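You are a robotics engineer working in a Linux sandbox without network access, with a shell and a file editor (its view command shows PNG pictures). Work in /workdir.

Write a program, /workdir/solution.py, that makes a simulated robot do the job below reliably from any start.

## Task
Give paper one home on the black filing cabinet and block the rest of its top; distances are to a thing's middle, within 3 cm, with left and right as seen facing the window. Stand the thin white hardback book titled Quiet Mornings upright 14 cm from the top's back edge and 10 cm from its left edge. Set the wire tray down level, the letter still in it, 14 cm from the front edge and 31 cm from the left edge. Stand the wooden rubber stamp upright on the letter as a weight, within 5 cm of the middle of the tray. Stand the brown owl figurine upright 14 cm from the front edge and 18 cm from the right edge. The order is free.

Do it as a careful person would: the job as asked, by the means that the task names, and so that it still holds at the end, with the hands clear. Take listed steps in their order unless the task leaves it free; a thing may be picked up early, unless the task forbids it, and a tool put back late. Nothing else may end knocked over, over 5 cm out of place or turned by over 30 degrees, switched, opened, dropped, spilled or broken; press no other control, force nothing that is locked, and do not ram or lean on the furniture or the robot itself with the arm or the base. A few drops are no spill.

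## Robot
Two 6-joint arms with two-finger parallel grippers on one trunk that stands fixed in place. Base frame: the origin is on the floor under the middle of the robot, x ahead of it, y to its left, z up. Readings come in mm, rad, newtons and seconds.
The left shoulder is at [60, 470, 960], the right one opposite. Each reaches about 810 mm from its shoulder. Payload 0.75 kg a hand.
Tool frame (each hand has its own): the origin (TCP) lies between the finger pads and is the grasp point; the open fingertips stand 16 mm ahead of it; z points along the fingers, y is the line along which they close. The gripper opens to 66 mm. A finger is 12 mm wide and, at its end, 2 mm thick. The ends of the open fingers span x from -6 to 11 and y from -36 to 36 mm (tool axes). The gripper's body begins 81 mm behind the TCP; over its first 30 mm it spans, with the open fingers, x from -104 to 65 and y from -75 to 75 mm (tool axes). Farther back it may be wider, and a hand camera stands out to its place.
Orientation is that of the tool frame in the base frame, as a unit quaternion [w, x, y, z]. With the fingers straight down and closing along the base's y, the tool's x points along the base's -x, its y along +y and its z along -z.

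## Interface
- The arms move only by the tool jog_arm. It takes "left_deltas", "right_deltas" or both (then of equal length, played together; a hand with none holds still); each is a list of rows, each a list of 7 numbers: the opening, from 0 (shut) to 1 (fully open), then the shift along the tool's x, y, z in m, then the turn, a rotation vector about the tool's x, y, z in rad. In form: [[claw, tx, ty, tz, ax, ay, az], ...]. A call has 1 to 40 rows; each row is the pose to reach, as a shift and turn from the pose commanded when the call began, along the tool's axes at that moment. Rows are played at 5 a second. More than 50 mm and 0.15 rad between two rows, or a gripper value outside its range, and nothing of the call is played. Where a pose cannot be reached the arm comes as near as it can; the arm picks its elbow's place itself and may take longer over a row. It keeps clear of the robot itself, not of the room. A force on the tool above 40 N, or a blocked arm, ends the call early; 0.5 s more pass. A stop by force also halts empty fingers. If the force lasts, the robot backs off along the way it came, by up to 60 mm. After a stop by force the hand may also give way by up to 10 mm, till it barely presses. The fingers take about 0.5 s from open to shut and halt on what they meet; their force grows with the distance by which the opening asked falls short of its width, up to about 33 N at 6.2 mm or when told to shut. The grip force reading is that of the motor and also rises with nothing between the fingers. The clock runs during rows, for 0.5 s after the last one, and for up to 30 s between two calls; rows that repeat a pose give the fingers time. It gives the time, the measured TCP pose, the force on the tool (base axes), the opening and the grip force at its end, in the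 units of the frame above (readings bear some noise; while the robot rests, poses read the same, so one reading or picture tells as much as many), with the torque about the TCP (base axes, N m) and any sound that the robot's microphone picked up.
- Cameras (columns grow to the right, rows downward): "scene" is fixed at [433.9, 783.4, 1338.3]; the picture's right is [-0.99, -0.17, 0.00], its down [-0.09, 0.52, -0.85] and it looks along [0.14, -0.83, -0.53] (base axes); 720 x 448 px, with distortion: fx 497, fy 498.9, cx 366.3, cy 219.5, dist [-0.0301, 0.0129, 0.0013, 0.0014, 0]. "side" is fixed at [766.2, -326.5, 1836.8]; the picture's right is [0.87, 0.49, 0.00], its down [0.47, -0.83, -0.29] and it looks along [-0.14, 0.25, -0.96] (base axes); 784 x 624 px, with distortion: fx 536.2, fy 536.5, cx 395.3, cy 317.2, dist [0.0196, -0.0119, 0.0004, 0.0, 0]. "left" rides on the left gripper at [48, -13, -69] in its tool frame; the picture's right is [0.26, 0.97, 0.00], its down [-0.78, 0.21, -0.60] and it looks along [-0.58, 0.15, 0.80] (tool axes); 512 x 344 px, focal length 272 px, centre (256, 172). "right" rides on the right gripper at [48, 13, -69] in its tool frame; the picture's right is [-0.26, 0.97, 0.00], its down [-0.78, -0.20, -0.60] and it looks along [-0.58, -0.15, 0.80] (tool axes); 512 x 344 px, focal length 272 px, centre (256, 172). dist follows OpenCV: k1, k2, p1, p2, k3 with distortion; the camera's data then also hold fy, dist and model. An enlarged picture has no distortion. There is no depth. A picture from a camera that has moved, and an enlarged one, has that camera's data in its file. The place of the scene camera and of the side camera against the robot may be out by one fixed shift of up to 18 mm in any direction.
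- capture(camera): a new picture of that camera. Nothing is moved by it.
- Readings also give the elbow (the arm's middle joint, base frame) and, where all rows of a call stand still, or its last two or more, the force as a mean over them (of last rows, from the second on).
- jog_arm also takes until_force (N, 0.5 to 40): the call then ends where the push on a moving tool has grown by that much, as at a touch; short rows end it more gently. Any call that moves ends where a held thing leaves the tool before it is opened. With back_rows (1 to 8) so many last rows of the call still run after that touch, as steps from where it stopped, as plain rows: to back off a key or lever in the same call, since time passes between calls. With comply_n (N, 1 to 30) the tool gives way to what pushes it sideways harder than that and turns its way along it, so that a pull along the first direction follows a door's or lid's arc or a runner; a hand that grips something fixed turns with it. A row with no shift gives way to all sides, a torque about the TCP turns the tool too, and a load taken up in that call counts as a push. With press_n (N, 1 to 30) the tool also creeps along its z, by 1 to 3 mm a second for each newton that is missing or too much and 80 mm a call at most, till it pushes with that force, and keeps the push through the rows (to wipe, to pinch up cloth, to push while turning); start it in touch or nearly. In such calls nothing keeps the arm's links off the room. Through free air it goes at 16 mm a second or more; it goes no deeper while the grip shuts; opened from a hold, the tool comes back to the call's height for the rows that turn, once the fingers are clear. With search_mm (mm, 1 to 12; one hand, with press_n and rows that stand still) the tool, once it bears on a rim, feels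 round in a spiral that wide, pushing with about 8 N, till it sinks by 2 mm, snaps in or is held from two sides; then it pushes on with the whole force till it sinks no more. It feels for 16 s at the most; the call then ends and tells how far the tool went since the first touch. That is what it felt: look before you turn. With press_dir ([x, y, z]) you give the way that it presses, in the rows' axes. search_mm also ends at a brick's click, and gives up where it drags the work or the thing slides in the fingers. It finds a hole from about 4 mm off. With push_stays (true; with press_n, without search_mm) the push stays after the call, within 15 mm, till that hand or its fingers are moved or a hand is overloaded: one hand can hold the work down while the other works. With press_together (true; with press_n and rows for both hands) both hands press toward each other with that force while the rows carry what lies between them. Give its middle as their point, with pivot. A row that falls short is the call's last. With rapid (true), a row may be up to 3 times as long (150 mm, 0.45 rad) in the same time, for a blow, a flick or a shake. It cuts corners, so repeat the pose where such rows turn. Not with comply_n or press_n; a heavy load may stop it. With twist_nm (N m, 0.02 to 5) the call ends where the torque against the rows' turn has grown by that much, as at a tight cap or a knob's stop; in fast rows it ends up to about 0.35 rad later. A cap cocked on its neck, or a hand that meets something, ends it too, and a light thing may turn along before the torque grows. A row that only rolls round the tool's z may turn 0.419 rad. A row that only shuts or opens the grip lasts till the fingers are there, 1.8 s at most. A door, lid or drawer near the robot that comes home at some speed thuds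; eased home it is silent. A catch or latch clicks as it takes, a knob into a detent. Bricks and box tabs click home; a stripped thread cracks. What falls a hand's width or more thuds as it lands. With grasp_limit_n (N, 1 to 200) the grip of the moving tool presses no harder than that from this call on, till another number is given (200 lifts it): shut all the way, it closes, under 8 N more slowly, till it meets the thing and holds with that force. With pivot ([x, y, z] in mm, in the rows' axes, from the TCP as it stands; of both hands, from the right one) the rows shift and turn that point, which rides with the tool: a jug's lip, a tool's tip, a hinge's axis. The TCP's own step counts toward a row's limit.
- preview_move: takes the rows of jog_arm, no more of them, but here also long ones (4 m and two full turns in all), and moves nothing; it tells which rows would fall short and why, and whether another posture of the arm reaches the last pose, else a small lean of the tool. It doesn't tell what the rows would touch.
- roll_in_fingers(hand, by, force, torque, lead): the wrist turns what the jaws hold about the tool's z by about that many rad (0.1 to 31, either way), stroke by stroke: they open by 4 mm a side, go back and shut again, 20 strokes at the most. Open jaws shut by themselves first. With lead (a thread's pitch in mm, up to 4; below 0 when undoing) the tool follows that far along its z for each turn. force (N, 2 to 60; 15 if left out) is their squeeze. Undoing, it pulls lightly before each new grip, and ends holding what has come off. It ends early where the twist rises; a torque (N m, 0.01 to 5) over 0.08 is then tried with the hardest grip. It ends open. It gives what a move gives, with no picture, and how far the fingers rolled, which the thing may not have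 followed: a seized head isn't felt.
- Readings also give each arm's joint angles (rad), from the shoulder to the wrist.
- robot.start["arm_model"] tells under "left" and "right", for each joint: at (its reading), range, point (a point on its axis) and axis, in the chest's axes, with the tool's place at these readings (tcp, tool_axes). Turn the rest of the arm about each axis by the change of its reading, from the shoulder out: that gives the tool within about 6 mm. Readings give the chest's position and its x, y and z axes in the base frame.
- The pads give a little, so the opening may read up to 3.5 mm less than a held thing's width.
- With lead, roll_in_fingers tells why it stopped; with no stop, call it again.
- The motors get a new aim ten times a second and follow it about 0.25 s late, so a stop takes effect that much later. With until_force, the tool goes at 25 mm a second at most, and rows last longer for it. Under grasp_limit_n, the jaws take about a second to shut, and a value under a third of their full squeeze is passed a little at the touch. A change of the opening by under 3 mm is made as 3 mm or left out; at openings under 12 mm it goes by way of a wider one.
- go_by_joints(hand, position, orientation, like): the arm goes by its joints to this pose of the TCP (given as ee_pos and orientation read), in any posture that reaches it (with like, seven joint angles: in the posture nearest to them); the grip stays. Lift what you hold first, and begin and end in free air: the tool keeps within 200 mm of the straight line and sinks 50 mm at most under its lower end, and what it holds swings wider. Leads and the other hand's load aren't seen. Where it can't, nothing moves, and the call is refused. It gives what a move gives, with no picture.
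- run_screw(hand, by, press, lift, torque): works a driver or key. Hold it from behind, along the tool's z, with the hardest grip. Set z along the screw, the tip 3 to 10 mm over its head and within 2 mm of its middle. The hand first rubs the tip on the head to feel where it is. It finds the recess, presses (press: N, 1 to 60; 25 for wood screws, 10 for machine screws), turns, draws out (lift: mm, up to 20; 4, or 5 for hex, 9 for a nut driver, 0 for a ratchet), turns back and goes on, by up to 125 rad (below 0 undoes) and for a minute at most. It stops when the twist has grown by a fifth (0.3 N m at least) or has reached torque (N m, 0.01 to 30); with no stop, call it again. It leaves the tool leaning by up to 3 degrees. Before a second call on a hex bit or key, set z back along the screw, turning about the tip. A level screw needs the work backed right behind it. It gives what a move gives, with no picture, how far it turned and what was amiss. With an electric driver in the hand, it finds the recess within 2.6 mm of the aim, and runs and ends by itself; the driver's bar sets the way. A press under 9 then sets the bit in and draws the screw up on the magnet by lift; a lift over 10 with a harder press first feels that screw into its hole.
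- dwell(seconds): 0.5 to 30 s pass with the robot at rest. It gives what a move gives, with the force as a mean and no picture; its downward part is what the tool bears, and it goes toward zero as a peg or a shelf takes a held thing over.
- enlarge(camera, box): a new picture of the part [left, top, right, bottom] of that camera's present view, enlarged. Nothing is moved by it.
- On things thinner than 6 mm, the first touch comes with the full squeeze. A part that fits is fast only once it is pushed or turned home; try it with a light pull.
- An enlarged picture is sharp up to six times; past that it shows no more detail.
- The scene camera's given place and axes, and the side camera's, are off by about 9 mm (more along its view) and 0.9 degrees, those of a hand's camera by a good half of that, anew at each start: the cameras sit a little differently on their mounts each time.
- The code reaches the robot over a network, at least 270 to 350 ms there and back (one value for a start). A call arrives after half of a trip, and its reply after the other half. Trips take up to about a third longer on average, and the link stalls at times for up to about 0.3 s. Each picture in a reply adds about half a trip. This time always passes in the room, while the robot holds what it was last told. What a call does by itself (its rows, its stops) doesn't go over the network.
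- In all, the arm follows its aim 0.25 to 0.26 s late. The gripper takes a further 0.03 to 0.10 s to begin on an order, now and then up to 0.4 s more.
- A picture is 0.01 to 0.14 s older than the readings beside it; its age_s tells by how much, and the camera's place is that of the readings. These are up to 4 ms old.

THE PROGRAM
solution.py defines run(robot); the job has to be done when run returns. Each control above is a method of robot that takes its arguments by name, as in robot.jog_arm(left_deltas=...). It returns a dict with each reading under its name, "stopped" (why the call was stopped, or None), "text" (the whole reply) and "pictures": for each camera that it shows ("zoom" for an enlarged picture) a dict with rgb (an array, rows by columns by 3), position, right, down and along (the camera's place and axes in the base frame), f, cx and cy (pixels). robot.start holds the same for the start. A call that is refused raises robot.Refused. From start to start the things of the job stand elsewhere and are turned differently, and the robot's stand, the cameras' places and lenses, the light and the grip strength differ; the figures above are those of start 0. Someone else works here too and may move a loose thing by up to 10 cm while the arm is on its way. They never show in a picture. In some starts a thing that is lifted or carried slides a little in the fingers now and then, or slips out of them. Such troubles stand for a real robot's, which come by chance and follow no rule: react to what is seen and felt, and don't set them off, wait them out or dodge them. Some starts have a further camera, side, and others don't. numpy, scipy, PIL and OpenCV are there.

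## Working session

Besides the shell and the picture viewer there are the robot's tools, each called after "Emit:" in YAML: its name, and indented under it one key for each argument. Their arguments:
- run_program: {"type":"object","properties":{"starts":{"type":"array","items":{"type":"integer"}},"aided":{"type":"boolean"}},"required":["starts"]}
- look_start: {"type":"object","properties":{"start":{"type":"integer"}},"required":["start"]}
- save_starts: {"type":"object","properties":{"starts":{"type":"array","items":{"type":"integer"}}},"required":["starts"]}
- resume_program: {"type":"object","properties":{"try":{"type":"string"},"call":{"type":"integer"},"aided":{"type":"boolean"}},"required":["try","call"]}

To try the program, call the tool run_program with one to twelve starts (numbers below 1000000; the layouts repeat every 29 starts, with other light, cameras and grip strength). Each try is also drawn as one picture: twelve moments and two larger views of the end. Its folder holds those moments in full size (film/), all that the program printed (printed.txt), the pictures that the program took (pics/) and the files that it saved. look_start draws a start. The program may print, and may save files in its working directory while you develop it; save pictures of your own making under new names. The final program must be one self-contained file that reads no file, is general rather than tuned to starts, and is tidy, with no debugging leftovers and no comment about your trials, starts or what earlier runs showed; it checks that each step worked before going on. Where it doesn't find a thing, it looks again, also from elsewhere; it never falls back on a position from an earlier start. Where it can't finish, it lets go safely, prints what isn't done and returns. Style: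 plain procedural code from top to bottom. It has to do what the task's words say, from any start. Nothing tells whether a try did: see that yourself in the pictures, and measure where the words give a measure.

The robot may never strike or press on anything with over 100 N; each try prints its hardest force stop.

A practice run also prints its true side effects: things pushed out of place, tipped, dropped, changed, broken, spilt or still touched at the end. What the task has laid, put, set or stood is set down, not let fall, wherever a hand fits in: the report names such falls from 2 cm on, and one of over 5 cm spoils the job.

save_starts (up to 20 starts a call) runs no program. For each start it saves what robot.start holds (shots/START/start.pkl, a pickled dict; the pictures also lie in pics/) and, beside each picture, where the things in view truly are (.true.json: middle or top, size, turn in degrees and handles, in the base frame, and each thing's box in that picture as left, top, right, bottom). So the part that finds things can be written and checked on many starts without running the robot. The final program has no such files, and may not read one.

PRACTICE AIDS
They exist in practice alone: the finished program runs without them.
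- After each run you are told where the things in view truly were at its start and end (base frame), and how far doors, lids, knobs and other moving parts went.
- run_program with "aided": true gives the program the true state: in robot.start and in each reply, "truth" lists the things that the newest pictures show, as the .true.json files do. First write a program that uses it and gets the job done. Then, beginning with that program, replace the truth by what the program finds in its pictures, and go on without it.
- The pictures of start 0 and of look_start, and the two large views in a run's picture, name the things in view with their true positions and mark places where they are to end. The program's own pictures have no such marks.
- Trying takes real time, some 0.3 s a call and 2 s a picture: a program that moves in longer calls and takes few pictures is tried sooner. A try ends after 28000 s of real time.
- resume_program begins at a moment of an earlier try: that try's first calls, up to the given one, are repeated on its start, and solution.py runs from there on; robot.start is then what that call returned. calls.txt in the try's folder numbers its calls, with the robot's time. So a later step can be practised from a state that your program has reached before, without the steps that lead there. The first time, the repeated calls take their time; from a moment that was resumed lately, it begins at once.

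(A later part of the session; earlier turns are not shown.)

View /workdir/view/a.png

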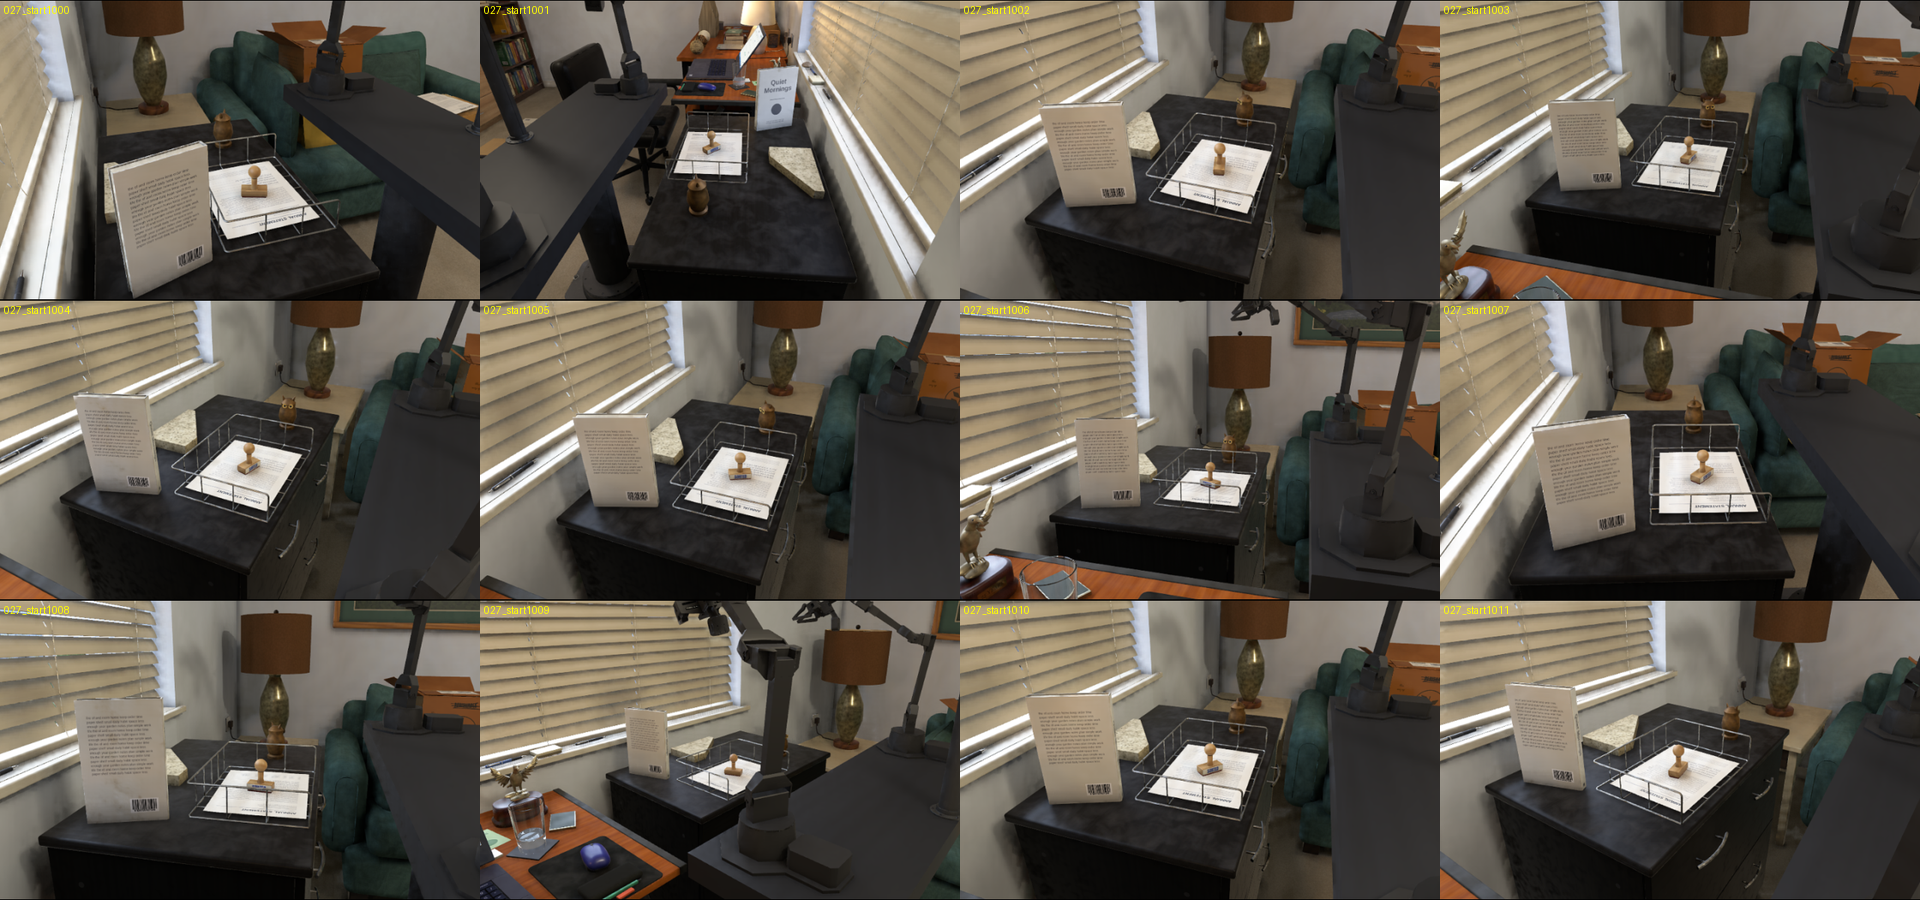

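Emit:
run_program:
  starts: [1012,1013,1014,1015,1016,1017,1018,1019,1020]
  aided: false

```text
start 1012: the program ran to its end; ended at 492 s after 187 calls; force stops 1, the hardest at 40 N; side effects: none; picture: runs/028_start1012/film.png
truly, at the start (base frame, mm): hardback book middle [683.0, 79.0, 903.0], turned -90.0 degrees; filing cabinet top top [590.0, -95.0, 780.0], turned -90.0 degrees; wire letter tray middle [485.0, -265.0, 818.0], turned -89.0 degrees; rubber stamp middle [371.0, 237.0, 819.0], turned 35.0 degrees; wire letter tray top [485.0, -264.0, 784.0], turned -89.0 degrees; owl figurine middle [807.0, -362.0, 831.0], turned -164.0 degrees; mouse wheel middle [400.0, 612.0, 803.0], turned to 0.0 degrees (shut 0.0, open 360.0); computer mouse middle [377.0, 619.0, 796.0], turned -106.0 degrees; mouse mat middle [343.0, 642.0, 784.0], turned -90.0 degrees; drinking glass middle [546.0, 696.0, 840.0], turned -90.0 degrees; memory stick middle [251.0, 727.0, 782.0], turned -86.0 degrees; stylus middle [238.0, 649.0, 781.0], turned -90.0 degrees; pad plus key middle [362.0, 830.0, 795.0], slid to -0.0 (shut 0.0, open 1.0); pad minus key middle [384.0, 831.0, 795.0], slid to -0.0 (shut 0.0, open 1.0); pad star key middle [405.0, 832.0, 795.0], slid to -0.0 (shut 0.0, open 1.0); small eraser middle [224.0, 640.0, 780.0], turned -88.0 degrees
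truly, at the end (base frame, mm): hardback book middle [703.0, 195.0, 903.0], turned -68.0 degrees; filing cabinet top top [590.0, -95.0, 780.0], turned -90.0 degrees; wire letter tray middle [485.0, -10.0, 818.0], turned -90.0 degrees; rubber stamp middle [486.0, -10.0, 823.0], turned 26.0 degrees; wire letter tray top [484.0, -9.0, 784.0], turned -90.0 degrees; owl figurine middle [474.0, -307.0, 831.0], turned -174.0 degrees
truly, parts that move: mouse wheel turns from 0 (shut) to 360 (open) degrees: 0 at the start, 0 to 0 on the way, 0 at the end; pad plus key slides from 0 (shut) to 1 (open) mm: -0 at the start, -0 to -0 on the way, -0 at the end; pad minus key slides from 0 (shut) to 1 (open) mm: -0 at the start, -0 to -0 on the way, -0 at the end; pad star key slides from 0 (shut) to 1 (open) mm: -0 at the start, -0 to -0 on the way, -0 at the end; seventh blind slat turns from 0 (shut) to 85 (open) degrees: 0 at the start, 0 to 0 on the way, 0 at the end; eighth blind slat turns from 0 (shut) to 85 (open) degrees: 0 at the start, 0 to 0 on the way, 0 at the end; sixth blind slat turns from 0 (shut) to 85 (open) degrees: 0 at the start, 0 to 0 on the way, 0 at the end; ninth blind slat turns from 0 (shut) to 85 (open) degrees: 0 at the start, 0 to 0 on the way, 0 at the end
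All is in place.

start 1013: the program ran to its end; ended at 572 s after 225 calls; force stops 0; side effects: none; picture: runs/028_start1013/film.png
truly, at the start (base frame, mm): hardback book middle [683.0, 179.0, 903.0], turned -90.0 degrees; filing cabinet top top [590.0, 5.0, 780.0], turned -90.0 degrees; wire letter tray middle [457.0, -191.0, 818.0], turned -89.0 degrees; rubber stamp middle [453.0, 309.0, 819.0], turned 39.0 degrees; wire letter tray top [457.0, -190.0, 784.0], turned -89.0 degrees; owl figurine middle [748.0, -196.0, 831.0], turned -157.0 degrees; letter middle [454.0, -190.0, 784.0], its own corners [[348.0, -331.0, 784.0], [564.0, -328.0, 784.0], [560.0, -49.0, 785.0], [344.0, -53.0, 784.0]], 100% lying open
truly, at the end (base frame, mm): hardback book middle [707.0, 298.0, 903.0], turned -71.0 degrees; filing cabinet top top [590.0, 5.0, 780.0], turned -90.0 degrees; wire letter tray middle [479.0, 91.0, 818.0], turned -90.0 degrees; rubber stamp middle [475.0, 92.0, 823.0], turned 46.0 degrees; wire letter tray top [479.0, 92.0, 784.0], turned -90.0 degrees; owl figurine middle [477.0, -206.0, 831.0], turned -166.0 degrees
truly, parts that move: seventh blind slat turns from 0 (shut) to 85 (open) degrees: 0 at the start, 0 to 0 on the way, 0 at the end; eighth blind slat turns from 0 (shut) to 85 (open) degrees: 0 at the start, 0 to 0 on the way, 0 at the end; sixth blind slat turns from 0 (shut) to 85 (open) degrees: 0 at the start, 0 to 0 on the way, 0 at the end; fifth blind slat turns from 0 (shut) to 85 (open) degrees: 0 at the start, 0 to 0 on the way, 0 at the end; fourth blind slat turns from 0 (shut) to 85 (open) degrees: 0 at the start, 0 to 0 on the way, 0 at the end; third blind slat turns from 0 (shut)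 to 85 (open) degrees: 0 at the start, 0 to 0 on the way, 0 at the end; second blind slat turns from 0 (shut) to 85 (open) degrees: 0 at the start, 0 to 0 on the way, 0 at the end; upper file drawer slides from 0 (shut) to 360 (open) mm: 0 at the start, 0 to 0 on the way, 0 at the end
The owl: it was not where it had been seen.
All is in place.

start 1014: the program ran to its end; ended at 457 s after 180 calls; force stops 0; side effects: none; picture: runs/028_start1014/film.png
truly, at the start (base frame, mm): hardback book middle [683.0, 129.0, 903.0], turned -90.0 degrees; filing cabinet top top [590.0, -45.0, 780.0], turned -90.0 degrees; wire letter tray middle [482.0, -199.0, 818.0], turned -89.0 degrees; rubber stamp middle [464.0, 293.0, 819.0], turned 27.0 degrees; wire letter tray top [482.0, -198.0, 784.0], turned -89.0 degrees; owl figurine middle [770.0, -317.0, 831.0], turned 58.0 degrees; drinking glass middle [546.0, 746.0, 840.0], turned -90.0 degrees; computer mouse middle [377.0, 669.0, 796.0], turned -106.0 degrees; pad slash key middle [427.0, 882.0, 795.0], slid to -0.0 (shut 0.0, open 1.0); pad star key middle [405.0, 881.0, 795.0], slid to -0.0 (shut 0.0, open 1.0); pad minus key middle [384.0, 880.0, 795.0], slid to -0.0 (shut 0.0, open 1.0); pad plus key middle [363.0, 880.0, 795.0], slid to -0.0 (shut 0.0, open 1.0); power key middle [448.0, 893.0, 795.0], slid to -0.0 (shut 0.0, open 1.0); pad nine key middle [426.0, 902.0, 795.0], slid to -0.0 (shut 0.0, open 1.0); pad six key middle [405.0, 901.0, 795.0], slid to -0.0 (shut 0.0, open 1.0); pad three key middle [383.0, 900.0, 795.0], slid to -0.0 (shut 0.0, open 1.0)
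truly, at the end (base frame, mm): hardback book middle [699.0, 247.0, 903.0], turned -69.0 degrees; filing cabinet top top [590.0, -45.0, 780.0], turned -90.0 degrees; wire letter tray middle [477.0, 44.0, 818.0], turned -90.0 degrees; rubber stamp middle [474.0, 45.0, 823.0], turned 31.0 degrees; wire letter tray top [476.0, 45.0, 784.0], turned -90.0 degrees; owl figurine middle [473.0, -255.0, 831.0], turned 49.0 degrees
truly, parts that move: pad slash key slides from 0 (shut) to 1 (open) mm: -0 at the start, -0 to -0 on the way, -0 at the end; pad star key slides from 0 (shut) to 1 (open) mm: -0 at the start, -0 to -0 on the way, -0 at the end; pad minus key slides from 0 (shut) to 1 (open) mm: -0 at the start, -0 to -0 on the way, -0 at the end; pad plus key slides from 0 (shut) to 1 (open) mm: -0 at the start, -0 to -0 on the way, -0 at the end; power key slides from 0 (shut) to 1 (open) mm: -0 at the start, -0 to -0 on the way, -0 at the end; pad nine key slides from 0 (shut) to 1 (open) mm: -0 at the start, -0 to -0 on the way, -0 at the end; pad six key slides from 0 (shut) to 1 (open) mm: -0 at the start, -0 to -0 on the way, -0 at the end; pad three key slides from 0 (shut) to 1 (open) mm: -0 at the start, -0 to -0 on the way, -0 at the end
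All is in place.

start 1015: the program ran to its end; ended at 569 s after 219 calls; force stops 0; side effects: none; picture: runs/028_start1015/film.png
truly, at the start (base frame, mm): hardback book middle [733.0, 129.0, 903.0], turned -90.0 degrees; filing cabinet top top [640.0, -45.0, 780.0], turned -90.0 degrees; wire letter tray middle [530.0, -272.0, 818.0], turned -89.0 degrees; rubber stamp middle [505.0, 204.0, 819.0], turned -36.0 degrees; wire letter tray top [530.0, -271.0, 784.0], turned -89.0 degrees; owl figurine middle [720.0, -368.0, 831.0], turned -86.0 degrees; mouse mat middle [393.0, 692.0, 784.0], turned -90.0 degrees; computer mouse middle [427.0, 669.0, 796.0], turned -106.0 degrees; mouse wheel middle [450.0, 662.0, 803.0], turned to 0.0 degrees (shut 0.0, open 360.0); stylus middle [288.0, 699.0, 781.0], turned -90.0 degrees; small eraser middle [275.0, 690.0, 780.0], turned -88.0 degrees; memory stick middle [301.0, 777.0, 782.0], turned -86.0 degrees; pad plus key middle [413.0, 880.0, 795.0], slid to -0.0 (shut 0.0, open 1.0); pad minus key middle [434.0, 880.0, 795.0], slid to -0.0 (shut 0.0, open 1.0); pad equals key middle [412.0, 899.0, 795.0], slid to -0.0 (shut 0.0, open 1.0); pad star key middle [455.0, 881.0, 795.0], slid to -0.0 (shut 0.0, open 1.0)
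truly, at the end (base frame, mm): hardback book middle [757.0, 243.0, 903.0], turned -71.0 degrees; filing cabinet top top [640.0, -45.0, 780.0], turned -90.0 degrees; wire letter tray middle [529.0, 41.0, 818.0], turned -90.0 degrees; rubber stamp middle [530.0, 33.0, 823.0], turned -50.0 degrees; wire letter tray top [529.0, 41.0, 784.0], turned -90.0 degrees; owl figurine middle [525.0, -258.0, 831.0], turned -73.0 degrees
truly, parts that move: mouse wheel turns from 0 (shut) to 360 (open) degrees: 0 at the start, 0 to 0 on the way, 0 at the end; pad plus key slides from 0 (shut) to 1 (open) mm: -0 at the start, -0 to -0 on the way, -0 at the end; pad minus key slides from 0 (shut) to 1 (open) mm: -0 at the start, -0 to -0 on the way, -0 at the end; pad equals key slides from 0 (shut) to 1 (open) mm: -0 at the start, -0 to -0 on the way, -0 at the end; pad star key slides from 0 (shut) to 1 (open) mm: -0 at the start, -0 to -0 on the way, -0 at the end; sixth blind slat turns from 0 (shut) to 85 (open) degrees: 0 at the start, 0 to 0 on the way, 0 at the end; fifth blind slat turns from 0 (shut) to 85 (open) degrees: 0 at the start, 0 to 0 on the way, 0 at the end; seventh blind slat turns from 0 (shut) to 85 (open) degrees: 0 at the start, 0 to 0 on the way, 0 at the end
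All is in place.

start 1016: the program ran to its end; ended at 560 s after 214 calls; force stops 0; side effects: none; picture: runs/028_start1016/film.png
truly, at the start (base frame, mm): hardback book middle [683.0, 179.0, 903.0], turned -90.0 degrees; filing cabinet top top [590.0, 5.0, 780.0], turned -90.0 degrees; wire letter tray middle [462.0, -238.0, 818.0], turned -89.0 degrees; rubber stamp middle [535.0, 300.0, 819.0], turned 37.0 degrees; wire letter tray top [462.0, -237.0, 784.0], turned -89.0 degrees; owl figurine middle [737.0, -193.0, 831.0], turned 87.0 degrees; mouse wheel middle [400.0, 712.0, 803.0], turned to 0.0 degrees (shut 0.0, open 360.0); letter middle [459.0, -237.0, 784.0], its own corners [[353.0, -378.0, 784.0], [569.0, -375.0, 784.0], [565.0, -96.0, 785.0], [349.0, -99.0, 784.0]], 100% lying open; computer mouse middle [377.0, 719.0, 796.0], turned -106.0 degrees; mouse mat middle [343.0, 742.0, 784.0], turned -90.0 degrees; memory stick middle [251.0, 827.0, 782.0], turned -86.0 degrees; drinking glass middle [546.0, 796.0, 840.0], turned -90.0 degrees; pad plus key middle [362.0, 930.0, 795.0], slid to -0.0 (shut 0.0, open 1.0); pad minus key middle [384.0, 931.0, 795.0], slid to -0.0 (shut 0.0, open 1.0); pad star key middle [405.0, 932.0, 795.0], slid to -0.0 (shut 0.0, open 1.0); pad equals key middle [362.0, 949.0, 795.0], slid to -0.0 (shut 0.0, open 1.0)
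truly, at the end (base frame, mm): hardback book middle [708.0, 297.0, 903.0], turned -70.0 degrees; filing cabinet top top [590.0, 5.0, 780.0], turned -90.0 degrees; wire letter tray middle [482.0, 87.0, 818.0], turned -90.0 degrees; rubber stamp middle [482.0, 89.0, 823.0], turned 42.0 degrees; wire letter tray top [481.0, 88.0, 784.0], turned -90.0 degrees; owl figurine middle [477.0, -208.0, 831.0], turned 98.0 degrees
truly, parts that move: mouse wheel turns from 0 (shut) to 360 (open) degrees: 0 at the start, 0 to 0 on the way, 0 at the end; pad plus key slides from 0 (shut) to 1 (open) mm: -0 at the start, -0 to -0 on the way, -0 at the end; pad minus key slides from 0 (shut) to 1 (open) mm: -0 at the start, -0 to -0 on the way, -0 at the end; pad star key slides from 0 (shut) to 1 (open) mm: -0 at the start, -0 to -0 on the way, -0 at the end; pad equals key slides from 0 (shut) to 1 (open) mm: -0 at the start, -0 to -0 on the way, -0 at the end; seventh blind slat turns from 0 (shut) to 85 (open) degrees: 0 at the start, 0 to 0 on the way, 0 at the end; eighth blind slat turns from 0 (shut) to 85 (open) degrees: 0 at the start, 0 to 0 on the way, 0 at the end; sixth blind slat turns from 0 (shut) to 85 (open) degrees: 0 at the start, 0 to 0 on the way, 0 at the end
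All is in place.

start 1017: the program ran to its end; ended at 474 s after 185 calls; force stops 0; side effects: none; picture: runs/028_start1017/film.png
truly, at the start (base frame, mm): hardback book middle [683.0, 129.0, 903.0], turned -90.0 degrees; filing cabinet top top [590.0, -45.0, 780.0], turned -90.0 degrees; wire letter tray middle [481.0, -116.0, 818.0], turned -89.0 degrees; rubber stamp middle [359.0, 293.0, 819.0], turned -110.0 degrees; wire letter tray top [481.0, -115.0, 784.0], turned -89.0 degrees; owl figurine middle [783.0, -346.0, 831.0], turned -18.0 degrees; mouse wheel middle [400.0, 662.0, 803.0], turned to 0.0 degrees (shut 0.0, open 360.0); computer mouse middle [377.0, 669.0, 796.0], turned -106.0 degrees; mouse mat middle [343.0, 692.0, 784.0], turned -90.0 degrees; pad plus key middle [362.0, 880.0, 795.0], slid to -0.0 (shut 0.0, open 1.0); drinking glass middle [546.0, 746.0, 840.0], turned -90.0 degrees; pad minus key middle [384.0, 881.0, 795.0], slid to -0.0 (shut 0.0, open 1.0); pad star key middle [405.0, 882.0, 795.0], slid to -0.0 (shut 0.0, open 1.0); pad equals key middle [362.0, 899.0, 795.0], slid to -0.0 (shut 0.0, open 1.0); pad three key middle [383.0, 900.0, 795.0], slid to -0.0 (shut 0.0, open 1.0); pad six key middle [404.0, 901.0, 795.0], slid to -0.0 (shut 0.0, open 1.0)
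truly, at the end (base frame, mm): hardback book middle [714.0, 246.0, 903.0], turned -70.0 degrees; filing cabinet top top [590.0, -45.0, 780.0], turned -90.0 degrees; wire letter tray middle [476.0, 41.0, 818.0], turned -90.0 degrees; rubber stamp middle [478.0, 40.0, 823.0], turned -102.0 degrees; wire letter tray top [475.0, 42.0, 784.0], turned -90.0 degrees; owl figurine middle [473.0, -261.0, 831.0], turned -23.0 degrees
truly, parts that move: mouse wheel turns from 0 (shut) to 360 (open) degrees: 0 at the start, 0 to 0 on the way, 0 at the end; pad plus key slides from 0 (shut) to 1 (open) mm: -0 at the start, -0 to -0 on the way, -0 at the end; pad minus key slides from 0 (shut) to 1 (open) mm: -0 at the start, -0 to -0 on the way, -0 at the end; pad star key slides from 0 (shut) to 1 (open) mm: -0 at the start, -0 to -0 on the way, -0 at the end; pad equals key slides from 0 (shut) to 1 (open) mm: -0 at the start, -0 to -0 on the way, -0 at the end; pad three key slides from 0 (shut) to 1 (open) mm: -0 at the start, -0 to -0 on the way, -0 at the end; pad six key slides from 0 (shut) to 1 (open) mm: -0 at the start, -0 to -0 on the way, -0 at the end; seventh blind slat turns from 0 (shut) to 85 (open) degrees: 0 at the start, 0 to 0 on the way, 0 at the end
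All is in place.

start 1018: the program ran to its end; ended at 639 s after 240 calls; force stops 1, the hardest at 40 N; side effects: tray letter was pushed out of place; picture: runs/028_start1018/film.png
truly, at the start (base frame, mm): hardback book middle [683.0, 179.0, 903.0], turned -90.0 degrees; filing cabinet top top [590.0, 5.0, 780.0], turned -90.0 degrees; wire letter tray middle [429.0, -252.0, 818.0], turned -89.0 degrees; rubber stamp middle [569.0, 338.0, 819.0], turned 130.0 degrees; wire letter tray top [429.0, -251.0, 784.0], turned -89.0 degrees; owl figurine middle [783.0, -222.0, 831.0], turned 69.0 degrees; letter middle [426.0, -251.0, 784.0], its own corners [[320.0, -392.0, 784.0], [536.0, -389.0, 784.0], [532.0, -110.0, 785.0], [316.0, -113.0, 784.0]], 100% lying open
truly, at the end (base frame, mm): hardback book middle [707.0, 298.0, 903.0], turned -70.0 degrees; filing cabinet top top [590.0, 5.0, 780.0], turned -90.0 degrees; wire letter tray middle [484.0, 85.0, 818.0], turned -91.0 degrees; rubber stamp middle [492.0, 84.0, 823.0], turned 140.0 degrees; wire letter tray top [484.0, 86.0, 784.0], turned -91.0 degrees; owl figurine middle [475.0, -207.0, 831.0], turned 57.0 degrees
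truly, parts that move: seventh blind slat turns from 0 (shut) to 85 (open) degrees: 0 at the start, 0 to 0 on the way, 0 at the end; eighth blind slat turns from 0 (shut) to 85 (open) degrees: 0 at the start, 0 to 0 on the way, 0 at the end; sixth blind slat turns from 0 (shut) to 85 (open) degrees: 0 at the start, 0 to 0 on the way, 0 at the end; ninth blind slat turns from 0 (shut) to 85 (open) degrees: 0 at the start, 0 to 0 on the way, 0 at the end; fifth blind slat turns from 0 (shut) to 85 (open) degrees: 0 at the start, 0 to 0 on the way, 0 at the end; fourth blind slat turns from 0 (shut) to 85 (open) degrees: 0 at the start, 0 to 0 on the way, 0 at the end; third blind slat turns from 0 (shut) to 85 (open) degrees: 0 at the start, 0 to 0 on the way, 0 at the end; second blind slat turns from 0 (shut) to 85 (open) degrees: 0 at the start, 0 to 0 on the way, 0 at the end
Not done, or not seen in place: letter

start 1019: the program ran to its end; ended at 584 s after 219 calls; force stops 0; side effects: none; picture: runs/028_start1019/film.png
truly, at the start (base frame, mm): hardback book middle [683.0, 179.0, 903.0], turned -90.0 degrees; filing cabinet top top [590.0, 5.0, 780.0], turned -90.0 degrees; wire letter tray middle [451.0, -260.0, 818.0], turned -89.0 degrees; rubber stamp middle [575.0, 292.0, 819.0], turned -143.0 degrees; wire letter tray top [451.0, -259.0, 784.0], turned -89.0 degrees; owl figurine middle [769.0, -286.0, 831.0], turned -43.0 degrees; mouse wheel middle [400.0, 712.0, 803.0], turned to 0.0 degrees (shut 0.0, open 360.0); computer mouse middle [377.0, 719.0, 796.0], turned -106.0 degrees; mouse mat middle [343.0, 742.0, 784.0], turned -90.0 degrees; stylus middle [238.0, 749.0, 781.0], turned -90.0 degrees; small eraser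 middle [225.0, 740.0, 780.0], turned -88.0 degrees; memory stick middle [251.0, 827.0, 782.0], turned -86.0 degrees; drinking glass middle [546.0, 796.0, 840.0], turned -90.0 degrees; pad plus key middle [363.0, 930.0, 795.0], slid to -0.0 (shut 0.0, open 1.0); pad minus key middle [384.0, 930.0, 795.0], slid to -0.0 (shut 0.0, open 1.0); pad star key middle [405.0, 931.0, 795.0], slid to -0.0 (shut 0.0, open 1.0)
truly, at the end (base frame, mm): hardback book middle [710.0, 297.0, 903.0], turned -71.0 degrees; filing cabinet top top [590.0, 5.0, 780.0], turned -90.0 degrees; wire letter tray middle [478.0, 91.0, 818.0], turned -90.0 degrees; rubber stamp middle [477.0, 91.0, 823.0], turned -163.0 degrees; wire letter tray top [478.0, 91.0, 784.0], turned -90.0 degrees; owl figurine middle [475.0, -208.0, 831.0], turned -49.0 degrees
truly, parts that move: mouse wheel turns from 0 (shut) to 360 (open) degrees: 0 at the start, 0 to 0 on the way, 0 at the end; pad plus key slides from 0 (shut) to 1 (open) mm: -0 at the start, -0 to -0 on the way, -0 at the end; pad minus key slides from 0 (shut) to 1 (open) mm: -0 at the start, -0 to -0 on the way, -0 at the end; pad star key slides from 0 (shut) to 1 (open) mm: -0 at the start, -0 to -0 on the way, -0 at the end; seventh blind slat turns from 0 (shut) to 85 (open) degrees: 0 at the start, 0 to 0 on the way, 0 at the end; eighth blind slat turns from 0 (shut) to 85 (open) degrees: 0 at the start, 0 to 0 on the way, 0 at the end; sixth blind slat turns from 0 (shut) to 85 (open) degrees: 0 at the start, 0 to 0 on the way, 0 at the end; ninth blind slat turns from 0 (shut) to 85 (open) degrees: 0 at the start, 0 to 0 on the way, 0 at the end
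All is in place.

start 1020: the program ran to its end; ended at 563 s after 225 calls; force stops 0; side effects: none; picture: runs/028_start1020/film.png
truly, at the start (base frame, mm): hardback book middle [683.0, 179.0, 903.0], turned -90.0 degrees; filing cabinet top top [590.0, 5.0, 780.0], turned -90.0 degrees; wire letter tray middle [448.0, -189.0, 818.0], turned -89.0 degrees; rubber stamp middle [406.0, 359.0, 819.0], turned 139.0 degrees; wire letter tray top [448.0, -188.0, 784.0], turned -89.0 degrees; owl figurine middle [752.0, -298.0, 831.0], turned 177.0 degrees; mouse wheel middle [400.0, 712.0, 803.0], turned to 0.0 degrees (shut 0.0, open 360.0); computer mouse middle [377.0, 719.0, 796.0], turned -106.0 degrees; letter middle [445.0, -188.0, 784.0], its own corners [[339.0, -329.0, 784.0], [555.0, -326.0, 784.0], [551.0, -47.0, 785.0], [335.0, -50.0, 784.0]], 100% lying open; mouse mat middle [343.0, 742.0, 784.0], turned -90.0 degrees; stylus middle [238.0, 749.0, 781.0], turned -90.0 degrees; small eraser middle [224.0, 740.0, 780.0], turned -88.0 degrees; memory stick middle [251.0, 827.0, 782.0], turned -86.0 degrees; drinking glass middle [546.0, 796.0, 840.0], turned -90.0 degrees; pad plus key middle [362.0, 930.0, 795.0], slid to -0.0 (shut 0.0, open 1.0); pad minus key middle [384.0, 931.0, 795.0], slid to -0.0 (shut 0.0, open 1.0)
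truly, at the end (base frame, mm): hardback book middle [705.0, 301.0, 903.0], turned -70.0 degrees; filing cabinet top top [590.0, 5.0, 780.0], turned -90.0 degrees; wire letter tray middle [480.0, 93.0, 818.0], turned -90.0 degrees; rubber stamp middle [474.0, 98.0, 823.0], turned 144.0 degrees; wire letter tray top [480.0, 94.0, 784.0], turned -90.0 degrees; owl figurine middle [477.0, -205.0, 831.0], turned 168.0 degrees
truly, parts that move: mouse wheel turns from 0 (shut) to 360 (open) degrees: 0 at the start, 0 to 0 on the way, 0 at the end; pad plus key slides from 0 (shut) to 1 (open) mm: -0 at the start, -0 to -0 on the way, -0 at the end; pad minus key slides from 0 (shut) to 1 (open) mm: -0 at the start, -0 to -0 on the way, -0 at the end; seventh blind slat turns from 0 (shut) to 85 (open) degrees: 0 at the start, 0 to 0 on the way, 0 at the end; eighth blind slat turns from 0 (shut) to 85 (open) degrees: 0 at the start, 0 to 0 on the way, 0 at the end; sixth blind slat turns from 0 (shut) to 85 (open) degrees: 0 at the start, 0 to 0 on the way, 0 at the end; ninth blind slat turns from 0 (shut) to 85 (open) degrees: 0 at the start, 0 to 0 on the way, 0 at the end; fifth blind slat turns from 0 (shut) to 85 (open) degrees: 0 at the start, 0 to 0 on the way, 0 at the end
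The owl: it was not where it had been seen.
The owl: an arm was stopped in row 8 (right hand): the held thing left the tool; the commanded pose is now the measured one.
All is in place.
```

Emit:
run_program:
  starts: [1021,1022,1023,1024,1025,1026,1027,1028]
  aided: false

```text
start 1021: the program ran to its end; ended at 507 s after 200 calls; force stops 1, the hardest at 40 N; side effects: none; picture: runs/029_start1021/film.png
truly, at the start (base frame, mm): hardback book middle [683.0, 179.0, 903.0], turned -90.0 degrees; filing cabinet top top [590.0, 5.0, 780.0], turned -90.0 degrees; wire letter tray middle [476.0, -151.0, 818.0], turned -89.0 degrees; rubber stamp middle [378.0, 352.0, 819.0], turned -71.0 degrees; wire letter tray top [476.0, -150.0, 784.0], turned -89.0 degrees; owl figurine middle [751.0, -339.0, 831.0], turned 26.0 degrees; mouse wheel middle [400.0, 712.0, 803.0], turned to 0.0 degrees (shut 0.0, open 360.0); computer mouse middle [377.0, 719.0, 796.0], turned -106.0 degrees; mouse mat middle [343.0, 742.0, 784.0], turned -90.0 degrees; memory stick middle [251.0, 827.0, 782.0], turned -86.0 degrees; drinking glass middle [546.0, 796.0, 840.0], turned -90.0 degrees; pad plus key middle [363.0, 930.0, 795.0], slid to -0.0 (shut 0.0, open 1.0); pad minus key middle [384.0, 930.0, 795.0], slid to -0.0 (shut 0.0, open 1.0); pad star key middle [405.0, 931.0, 795.0], slid to -0.0 (shut 0.0, open 1.0); pad equals key middle [362.0, 949.0, 795.0], slid to -0.0 (shut 0.0, open 1.0); pad slash key middle [427.0, 932.0, 795.0], slid to -0.0 (shut 0.0, open 1.0)
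truly, at the end (base frame, mm): hardback book middle [708.0, 299.0, 903.0], turned -72.0 degrees; filing cabinet top top [590.0, 5.0, 780.0], turned -90.0 degrees; wire letter tray middle [478.0, 98.0, 818.0], turned -90.0 degrees; rubber stamp middle [463.0, 102.0, 823.0], turned -103.0 degrees; wire letter tray top [477.0, 98.0, 784.0], turned -90.0 degrees; owl figurine middle [471.0, -204.0, 831.0], turned 16.0 degrees
truly, parts that move: mouse wheel turns from 0 (shut) to 360 (open) degrees: 0 at the start, 0 to 0 on the way, 0 at the end; pad plus key slides from 0 (shut) to 1 (open) mm: -0 at the start, -0 to -0 on the way, -0 at the end; pad minus key slides from 0 (shut) to 1 (open) mm: -0 at the start, -0 to -0 on the way, -0 at the end; pad star key slides from 0 (shut) to 1 (open) mm: -0 at the start, -0 to -0 on the way, -0 at the end; pad equals key slides from 0 (shut) to 1 (open) mm: -0 at the start, -0 to -0 on the way, -0 at the end; pad slash key slides from 0 (shut) to 1 (open) mm: -0 at the start, -0 to -0 on the way, -0 at the end; seventh blind slat turns from 0 (shut) to 85 (open) degrees: 0 at the start, 0 to 0 on the way, 0 at the end; eighth blind slat turns from 0 (shut) to 85 (open) degrees: 0 at the start, 0 to 0 on the way, 0 at the end
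The owl: it was not where it had been seen.
All is in place.

start 1022: the program ran to its end; ended at 489 s after 209 calls; force stops 0; side effects: none; picture: runs/029_start1022/film.png
truly, at the start (base frame, mm): hardback book middle [683.0, 129.0, 903.0], turned -90.0 degrees; filing cabinet top top [590.0, -45.0, 780.0], turned -90.0 degrees; wire letter tray middle [448.0, -124.0, 818.0], turned -89.0 degrees; rubber stamp middle [493.0, 284.0, 819.0], turned 152.0 degrees; wire letter tray top [448.0, -123.0, 784.0], turned -89.0 degrees; owl figurine middle [649.0, -275.0, 831.0], turned -136.0 degrees; letter middle [445.0, -123.0, 784.0], its own corners [[339.0, -264.0, 784.0], [555.0, -261.0, 784.0], [551.0, 18.0, 785.0], [335.0, 15.0, 784.0]], 100% lying open
truly, at the end (base frame, mm): hardback book middle [705.0, 250.0, 903.0], turned -68.0 degrees; filing cabinet top top [590.0, -45.0, 780.0], turned -90.0 degrees; wire letter tray middle [476.0, 38.0, 818.0], turned -90.0 degrees; rubber stamp middle [479.0, 39.0, 823.0], turned 151.0 degrees; wire letter tray top [476.0, 38.0, 784.0], turned -90.0 degrees; owl figurine middle [476.0, -257.0, 831.0], turned -108.0 degrees
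truly, parts that move: seventh blind slat turns from 0 (shut) to 85 (open) degrees: 0 at the start, 0 to 0 on the way, 0 at the end; eighth blind slat turns from 0 (shut) to 85 (open) degrees: 0 at the start, 0 to 0 on the way, 0 at the end; sixth blind slat turns from 0 (shut) to 85 (open) degrees: 0 at the start, 0 to 0 on the way, 0 at the end; ninth blind slat turns from 0 (shut) to 85 (open) degrees: 0 at the start, 0 to 0 on the way, 0 at the end; fifth blind slat turns from 0 (shut) to 85 (open) degrees: 0 at the start, 0 to 0 on the way, 0 at the end; fourth blind slat turns from 0 (shut) to 85 (open) degrees: 0 at the start, 0 to 0 on the way, 0 at the end; third blind slat turns from 0 (shut) to 85 (open) degrees: 0 at the start, 0 to 0 on the way, 0 at the end; tenth blind slat turns from 0 (shut) to 85 (open) degrees: 0 at the start, 0 to 0 on the way, 0 at the end
The owl: an arm was stopped in row 11 (right hand): the held thing left the tool; the commanded pose is now the measured one.
All is in place.

start 1023: the program ran to its end; ended at 554 s after 213 calls; force stops 0; side effects: none; picture: runs/029_start1023/film.png
truly, at the start (base frame, mm): hardback book middle [683.0, 179.0, 903.0], turned -90.0 degrees; filing cabinet top top [590.0, 5.0, 780.0], turned -90.0 degrees; wire letter tray middle [464.0, -186.0, 818.0], turned -89.0 degrees; rubber stamp middle [595.0, 349.0, 819.0], turned 98.0 degrees; wire letter tray top [464.0, -185.0, 784.0], turned -89.0 degrees; owl figurine middle [726.0, -307.0, 831.0], turned 20.0 degrees; letter middle [461.0, -185.0, 784.0], its own corners [[355.0, -326.0, 784.0], [571.0, -323.0, 784.0], [567.0, -44.0, 785.0], [351.0, -48.0, 784.0]], 100% lying open; mouse wheel middle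 [400.0, 712.0, 803.0], turned to 0.0 degrees (shut 0.0, open 360.0); computer mouse middle [377.0, 719.0, 796.0], turned -106.0 degrees; mouse mat middle [343.0, 742.0, 784.0], turned -90.0 degrees; memory stick middle [251.0, 827.0, 782.0], turned -86.0 degrees; drinking glass middle [546.0, 796.0, 840.0], turned -90.0 degrees; pad plus key middle [363.0, 930.0, 795.0], slid to -0.0 (shut 0.0, open 1.0); pad minus key middle [384.0, 930.0, 795.0], slid to -0.0 (shut 0.0, open 1.0); pad star key middle [405.0, 931.0, 795.0], slid to -0.0 (shut 0.0, open 1.0); pad equals key middle [362.0, 949.0, 795.0], slid to -0.0 (shut 0.0, open 1.0)
truly, at the end (base frame, mm): hardback book middle [709.0, 296.0, 903.0], turned -71.0 degrees; filing cabinet top top [590.0, 5.0, 780.0], turned -90.0 degrees; wire letter tray middle [476.0, 95.0, 818.0], turned -89.0 degrees; rubber stamp middle [473.0, 94.0, 823.0], turned 113.0 degrees; wire letter tray top [476.0, 95.0, 784.0], turned -89.0 degrees; owl figurine middle [472.0, -207.0, 831.0], turned 14.0 degrees
truly, parts that move: mouse wheel turns from 0 (shut) to 360 (open) degrees: 0 at the start, 0 to 0 on the way, 0 at the end; pad plus key slides from 0 (shut) to 1 (open) mm: -0 at the start, -0 to -0 on the way, -0 at the end; pad minus key slides from 0 (shut) to 1 (open) mm: -0 at the start, -0 to -0 on the way, -0 at the end; pad star key slides from 0 (shut) to 1 (open) mm: -0 at the start, -0 to -0 on the way, -0 at the end; pad equals key slides from 0 (shut) to 1 (open) mm: -0 at the start, -0 to -0 on the way, -0 at the end; seventh blind slat turns from 0 (shut) to 85 (open) degrees: 0 at the start, 0 to 0 on the way, 0 at the end; eighth blind slat turns from 0 (shut) to 85 (open) degrees: 0 at the start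, 0 to 0 on the way, 0 at the end; sixth blind slat turns from 0 (shut) to 85 (open) degrees: 0 at the start, 0 to 0 on the way, 0 at the end
All is in place.

start 1024: the program ran to its end; ended at 464 s after 181 calls; force stops 0; side effects: none; picture: runs/029_start1024/film.png
truly, at the start (base frame, mm): hardback book middle [683.0, 129.0, 903.0], turned -90.0 degrees; filing cabinet top top [590.0, -45.0, 780.0], turned -90.0 degrees; wire letter tray middle [438.0, -303.0, 818.0], turned -89.0 degrees; rubber stamp middle [427.0, 329.0, 819.0], turned 9.0 degrees; wire letter tray top [438.0, -302.0, 784.0], turned -89.0 degrees; owl figurine middle [776.0, -290.0, 831.0], turned 136.0 degrees; mouse wheel middle [400.0, 662.0, 803.0], turned to 0.0 degrees (shut 0.0, open 360.0); computer mouse middle [377.0, 669.0, 796.0], turned -106.0 degrees; mouse mat middle [343.0, 692.0, 784.0], turned -90.0 degrees; stylus middle [238.0, 699.0, 781.0], turned -90.0 degrees; memory stick middle [251.0, 777.0, 782.0], turned -86.0 degrees; drinking glass middle [546.0, 746.0, 840.0], turned -90.0 degrees; pad plus key middle [362.0, 880.0, 795.0], slid to -0.0 (shut 0.0, open 1.0); pad minus key middle [384.0, 881.0, 795.0], slid to -0.0 (shut 0.0, open 1.0); pad star key middle [405.0, 882.0, 795.0], slid to -0.0 (shut 0.0, open 1.0); pad equals key middle [362.0, 899.0, 795.0], slid to -0.0 (shut 0.0, open 1.0)
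truly, at the end (base frame, mm): hardback book middle [702.0, 250.0, 903.0], turned -67.0 degrees; filing cabinet top top [590.0, -45.0, 780.0], turned -90.0 degrees; wire letter tray middle [482.0, 42.0, 818.0], turned -90.0 degrees; rubber stamp middle [481.0, 38.0, 823.0], turned 7.0 degrees; wire letter tray top [482.0, 42.0, 784.0], turned -90.0 degrees; owl figurine middle [478.0, -254.0, 831.0], turned 126.0 degrees
truly, parts that move: mouse wheel turns from 0 (shut) to 360 (open) degrees: 0 at the start, 0 to 0 on the way, 0 at the end; pad plus key slides from 0 (shut) to 1 (open) mm: -0 at the start, -0 to -0 on the way, -0 at the end; pad minus key slides from 0 (shut) to 1 (open) mm: -0 at the start, -0 to -0 on the way, -0 at the end; pad star key slides from 0 (shut) to 1 (open) mm: -0 at the start, -0 to -0 on the way, -0 at the end; pad equals key slides from 0 (shut) to 1 (open) mm: -0 at the start, -0 to -0 on the way, -0 at the end; seventh blind slat turns from 0 (shut) to 85 (open) degrees: 0 at the start, 0 to 0 on the way, 0 at the end; eighth blind slat turns from 0 (shut) to 85 (open) degrees: 0 at the start, 0 to 0 on the way, 0 at the end; sixth blind slat turns from 0 (shut) to 85 (open) degrees: 0 at the start, 0 to 0 on the way, 0 at the end
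All is in place.

start 1025: the program ran to its end; ended at 692 s after 253 calls; force stops 0; side effects: none; picture: runs/029_start1025/film.png
truly, at the start (base frame, mm): hardback book middle [733.0, 129.0, 903.0], turned -90.0 degrees; filing cabinet top top [640.0, -45.0, 780.0], turned -90.0 degrees; wire letter tray middle [497.0, -167.0, 818.0], turned -89.0 degrees; rubber stamp middle [442.0, 277.0, 819.0], turned -6.0 degrees; wire letter tray top [497.0, -166.0, 784.0], turned -89.0 degrees; owl figurine middle [782.0, -268.0, 831.0], turned 15.0 degrees; letter middle [494.0, -166.0, 784.0], its own corners [[388.0, -307.0, 784.0], [604.0, -304.0, 784.0], [600.0, -25.0, 785.0], [384.0, -28.0, 784.0]], 100% lying open
truly, at the end (base frame, mm): hardback book middle [755.0, 251.0, 903.0], turned -71.0 degrees; filing cabinet top top [640.0, -45.0, 780.0], turned -90.0 degrees; wire letter tray middle [528.0, 43.0, 818.0], turned -90.0 degrees; rubber stamp middle [530.0, 45.0, 823.0], turned 0.0 degrees; wire letter tray top [527.0, 44.0, 784.0], turned -90.0 degrees; owl figurine middle [853.0, -332.0, 831.0], turned 15.0 degrees
truly, parts that move: sixth blind slat turns from 0 (shut) to 85 (open) degrees: 0 at the start, 0 to 0 on the way, 0 at the end; fifth blind slat turns from 0 (shut) to 85 (open) degrees: 0 at the start, 0 to 0 on the way, 0 at the end; seventh blind slat turns from 0 (shut) to 85 (open) degrees: 0 at the start, 0 to 0 on the way, 0 at the end; fourth blind slat turns from 0 (shut) to 85 (open) degrees: 0 at the start, 0 to 0 on the way, 0 at the end; eighth blind slat turns from 0 (shut) to 85 (open) degrees: 0 at the start, 0 to 0 on the way, 0 at the end; third blind slat turns from 0 (shut) to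 85 (open) degrees: 0 at the start, 0 to 0 on the way, 0 at the end; second blind slat turns from 0 (shut) to 85 (open) degrees: 0 at the start, 0 to 0 on the way, 0 at the end; first blind slat turns from 0 (shut) to 85 (open) degrees: 0 at the start, 0 to 0 on the way, 0 at the end
The owl: it was not where it had been seen.
The owl: the right hand cannot reach along its way.
The owl: the right hand cannot reach along its way.
The owl: the right hand cannot reach along its way.
The owl: the right hand cannot reach along its way.
Not done, or not seen in place: owl

start 1026: the program ran to its end; ended at 524 s after 211 calls; force stops 0; side effects: none; picture: runs/029_start1026/film.png
truly, at the start (base frame, mm): hardback book middle [683.0, 179.0, 903.0], turned -90.0 degrees; filing cabinet top top [590.0, 5.0, 780.0], turned -90.0 degrees; wire letter tray middle [477.0, -257.0, 818.0], turned -89.0 degrees; rubber stamp middle [535.0, 302.0, 819.0], turned -106.0 degrees; wire letter tray top [477.0, -256.0, 784.0], turned -89.0 degrees; owl figurine middle [690.0, -326.0, 831.0], turned 15.0 degrees; mouse wheel middle [400.0, 712.0, 803.0], turned to 0.0 degrees (shut 0.0, open 360.0); computer mouse middle [377.0, 719.0, 796.0], turned -106.0 degrees; mouse mat middle [343.0, 742.0, 784.0], turned -90.0 degrees; letter middle [474.0, -256.0, 784.0], its own corners [[368.0, -397.0, 784.0], [584.0, -394.0, 784.0], [579.0, -115.0, 785.0], [364.0, -119.0, 784.0]], 100% lying open; drinking glass middle [546.0, 796.0, 840.0], turned -90.0 degrees; pad plus key middle [363.0, 930.0, 795.0], slid to -0.0 (shut 0.0, open 1.0); pad minus key middle [384.0, 930.0, 795.0], slid to -0.0 (shut 0.0, open 1.0); pad star key middle [405.0, 931.0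, 795.0], slid to -0.0 (shut 0.0, open 1.0); pad slash key middle [427.0, 932.0, 795.0], slid to -0.0 (shut 0.0, open 1.0); pad equals key middle [362.0, 949.0, 795.0], slid to -0.0 (shut 0.0, open 1.0)
truly, at the end (base frame, mm): hardback book middle [708.0, 299.0, 903.0], turned -70.0 degrees; filing cabinet top top [590.0, 5.0, 780.0], turned -90.0 degrees; wire letter tray middle [476.0, 91.0, 818.0], turned -90.0 degrees; rubber stamp middle [471.0, 90.0, 823.0], turned -102.0 degrees; wire letter tray top [475.0, 91.0, 784.0], turned -90.0 degrees; owl figurine middle [476.0, -208.0, 831.0], turned 12.0 degrees
truly, parts that move: mouse wheel turns from 0 (shut) to 360 (open) degrees: 0 at the start, 0 to 0 on the way, 0 at the end; pad plus key slides from 0 (shut) to 1 (open) mm: -0 at the start, -0 to -0 on the way, -0 at the end; pad minus key slides from 0 (shut) to 1 (open) mm: -0 at the start, -0 to -0 on the way, -0 at the end; pad star key slides from 0 (shut) to 1 (open) mm: -0 at the start, -0 to -0 on the way, -0 at the end; pad slash key slides from 0 (shut) to 1 (open) mm: -0 at the start, -0 to -0 on the way, -0 at the end; pad equals key slides from 0 (shut) to 1 (open) mm: -0 at the start, -0 to -0 on the way, -0 at the end; seventh blind slat turns from 0 (shut) to 85 (open) degrees: 0 at the start, 0 to 0 on the way, 0 at the end; eighth blind slat turns from 0 (shut) to 85 (open) degrees: 0 at the start, 0 to 0 on the way, 0 at the end
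All is in place.

start 1027: the program ran to its end; ended at 558 s after 224 calls; force stops 0; side effects: none; picture: runs/029_start1027/film.png
truly, at the start (base frame, mm): hardback book middle [683.0, 79.0, 903.0], turned -90.0 degrees; filing cabinet top top [590.0, -95.0, 780.0], turned -90.0 degrees; wire letter tray middle [445.0, -245.0, 818.0], turned -89.0 degrees; rubber stamp middle [514.0, 162.0, 819.0], turned 92.0 degrees; wire letter tray top [445.0, -244.0, 784.0], turned -89.0 degrees; owl figurine middle [791.0, -320.0, 831.0], turned -15.0 degrees; letter middle [442.0, -244.0, 784.0], its own corners [[336.0, -385.0, 784.0], [552.0, -382.0, 784.0], [547.0, -103.0, 785.0], [332.0, -107.0, 784.0]], 100% lying open
truly, at the end (base frame, mm): hardback book middle [705.0, 201.0, 903.0], turned -68.0 degrees; filing cabinet top top [590.0, -95.0, 780.0], turned -90.0 degrees; wire letter tray middle [481.0, -8.0, 818.0], turned -91.0 degrees; rubber stamp middle [478.0, -7.0, 823.0], turned 75.0 degrees; wire letter tray top [481.0, -7.0, 784.0], turned -91.0 degrees; owl figurine middle [475.0, -308.0, 831.0], turned -4.0 degrees
truly, parts that move: seventh blind slat turns from 0 (shut) to 85 (open) degrees: 0 at the start, 0 to 0 on the way, 0 at the end; sixth blind slat turns from 0 (shut) to 85 (open) degrees: 0 at the start, 0 to 0 on the way, 0 at the end; fifth blind slat turns from 0 (shut) to 85 (open) degrees: 0 at the start, 0 to 0 on the way, 0 at the end; fourth blind slat turns from 0 (shut) to 85 (open) degrees: 0 at the start, 0 to 0 on the way, 0 at the end; third blind slat turns from 0 (shut) to 85 (open) degrees: 0 at the start, 0 to 0 on the way, 0 at the end; second blind slat turns from 0 (shut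) to 85 (open) degrees: 0 at the start, 0 to 0 on the way, 0 at the end; first blind slat turns from 0 (shut) to 85 (open) degrees: 0 at the start, 0 to 0 on the way, 0 at the end; upper file drawer slides from 0 (shut) to 360 (open) mm: 0 at the start, 0 to 0 on the way, 0 at the end
All is in place.

start 1028: the program ran to its end; ended at 583 s after 221 calls; force stops 1, the hardest at 40 N; side effects: none; picture: runs/029_start1028/film.png
truly, at the start (base frame, mm): hardback book middle [733.0, 179.0, 903.0], turned -90.0 degrees; filing cabinet top top [640.0, 5.0, 780.0], turned -90.0 degrees; wire letter tray middle [528.0, -261.0, 818.0], turned -89.0 degrees; rubber stamp middle [438.0, 308.0, 819.0], turned -126.0 degrees; wire letter tray top [528.0, -260.0, 784.0], turned -89.0 degrees; owl figurine middle [779.0, -221.0, 831.0], turned -8.0 degrees; letter middle [525.0, -260.0, 784.0], its own corners [[419.0, -402.0, 784.0], [635.0, -398.0, 784.0], [630.0, -119.0, 785.0], [415.0, -123.0, 784.0]], 100% lying open
truly, at the end (base frame, mm): hardback book middle [756.0, 300.0, 903.0], turned -70.0 degrees; filing cabinet top top [640.0, 5.0, 780.0], turned -90.0 degrees; wire letter tray middle [530.0, 86.0, 818.0], turned -89.0 degrees; rubber stamp middle [526.0, 89.0, 823.0], turned -113.0 degrees; wire letter tray top [530.0, 87.0, 784.0], turned -89.0 degrees; owl figurine middle [523.0, -210.0, 831.0], turned -22.0 degrees
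truly, parts that move: sixth blind slat turns from 0 (shut) to 85 (open) degrees: 0 at the start, 0 to 0 on the way, 0 at the end; fifth blind slat turns from 0 (shut) to 85 (open) degrees: 0 at the start, 0 to 0 on the way, 0 at the end; seventh blind slat turns from 0 (shut) to 85 (open) degrees: 0 at the start, 0 to 0 on the way, 0 at the end; fourth blind slat turns from 0 (shut) to 85 (open) degrees: 0 at the start, 0 to 0 on the way, 0 at the end; upper file drawer slides from 0 (shut) to 360 (open) mm: 0 at the start, 0 to 0 on the way, 0 at the end; eighth blind slat turns from 0 (shut) to 85 (open) degrees: 0 at the start, 0 to 0 on the way, 0 at the end; third blind slat turns from 0 (shut) to 85 (open) degrees: 0 at the start, 0 to 0 on the way, 0 at the end; second blind slat turns from 0 (shut) to 85 (open) degrees: 0 at the start, 0 to 0 on the way, 0 at the end
All is in place.
```

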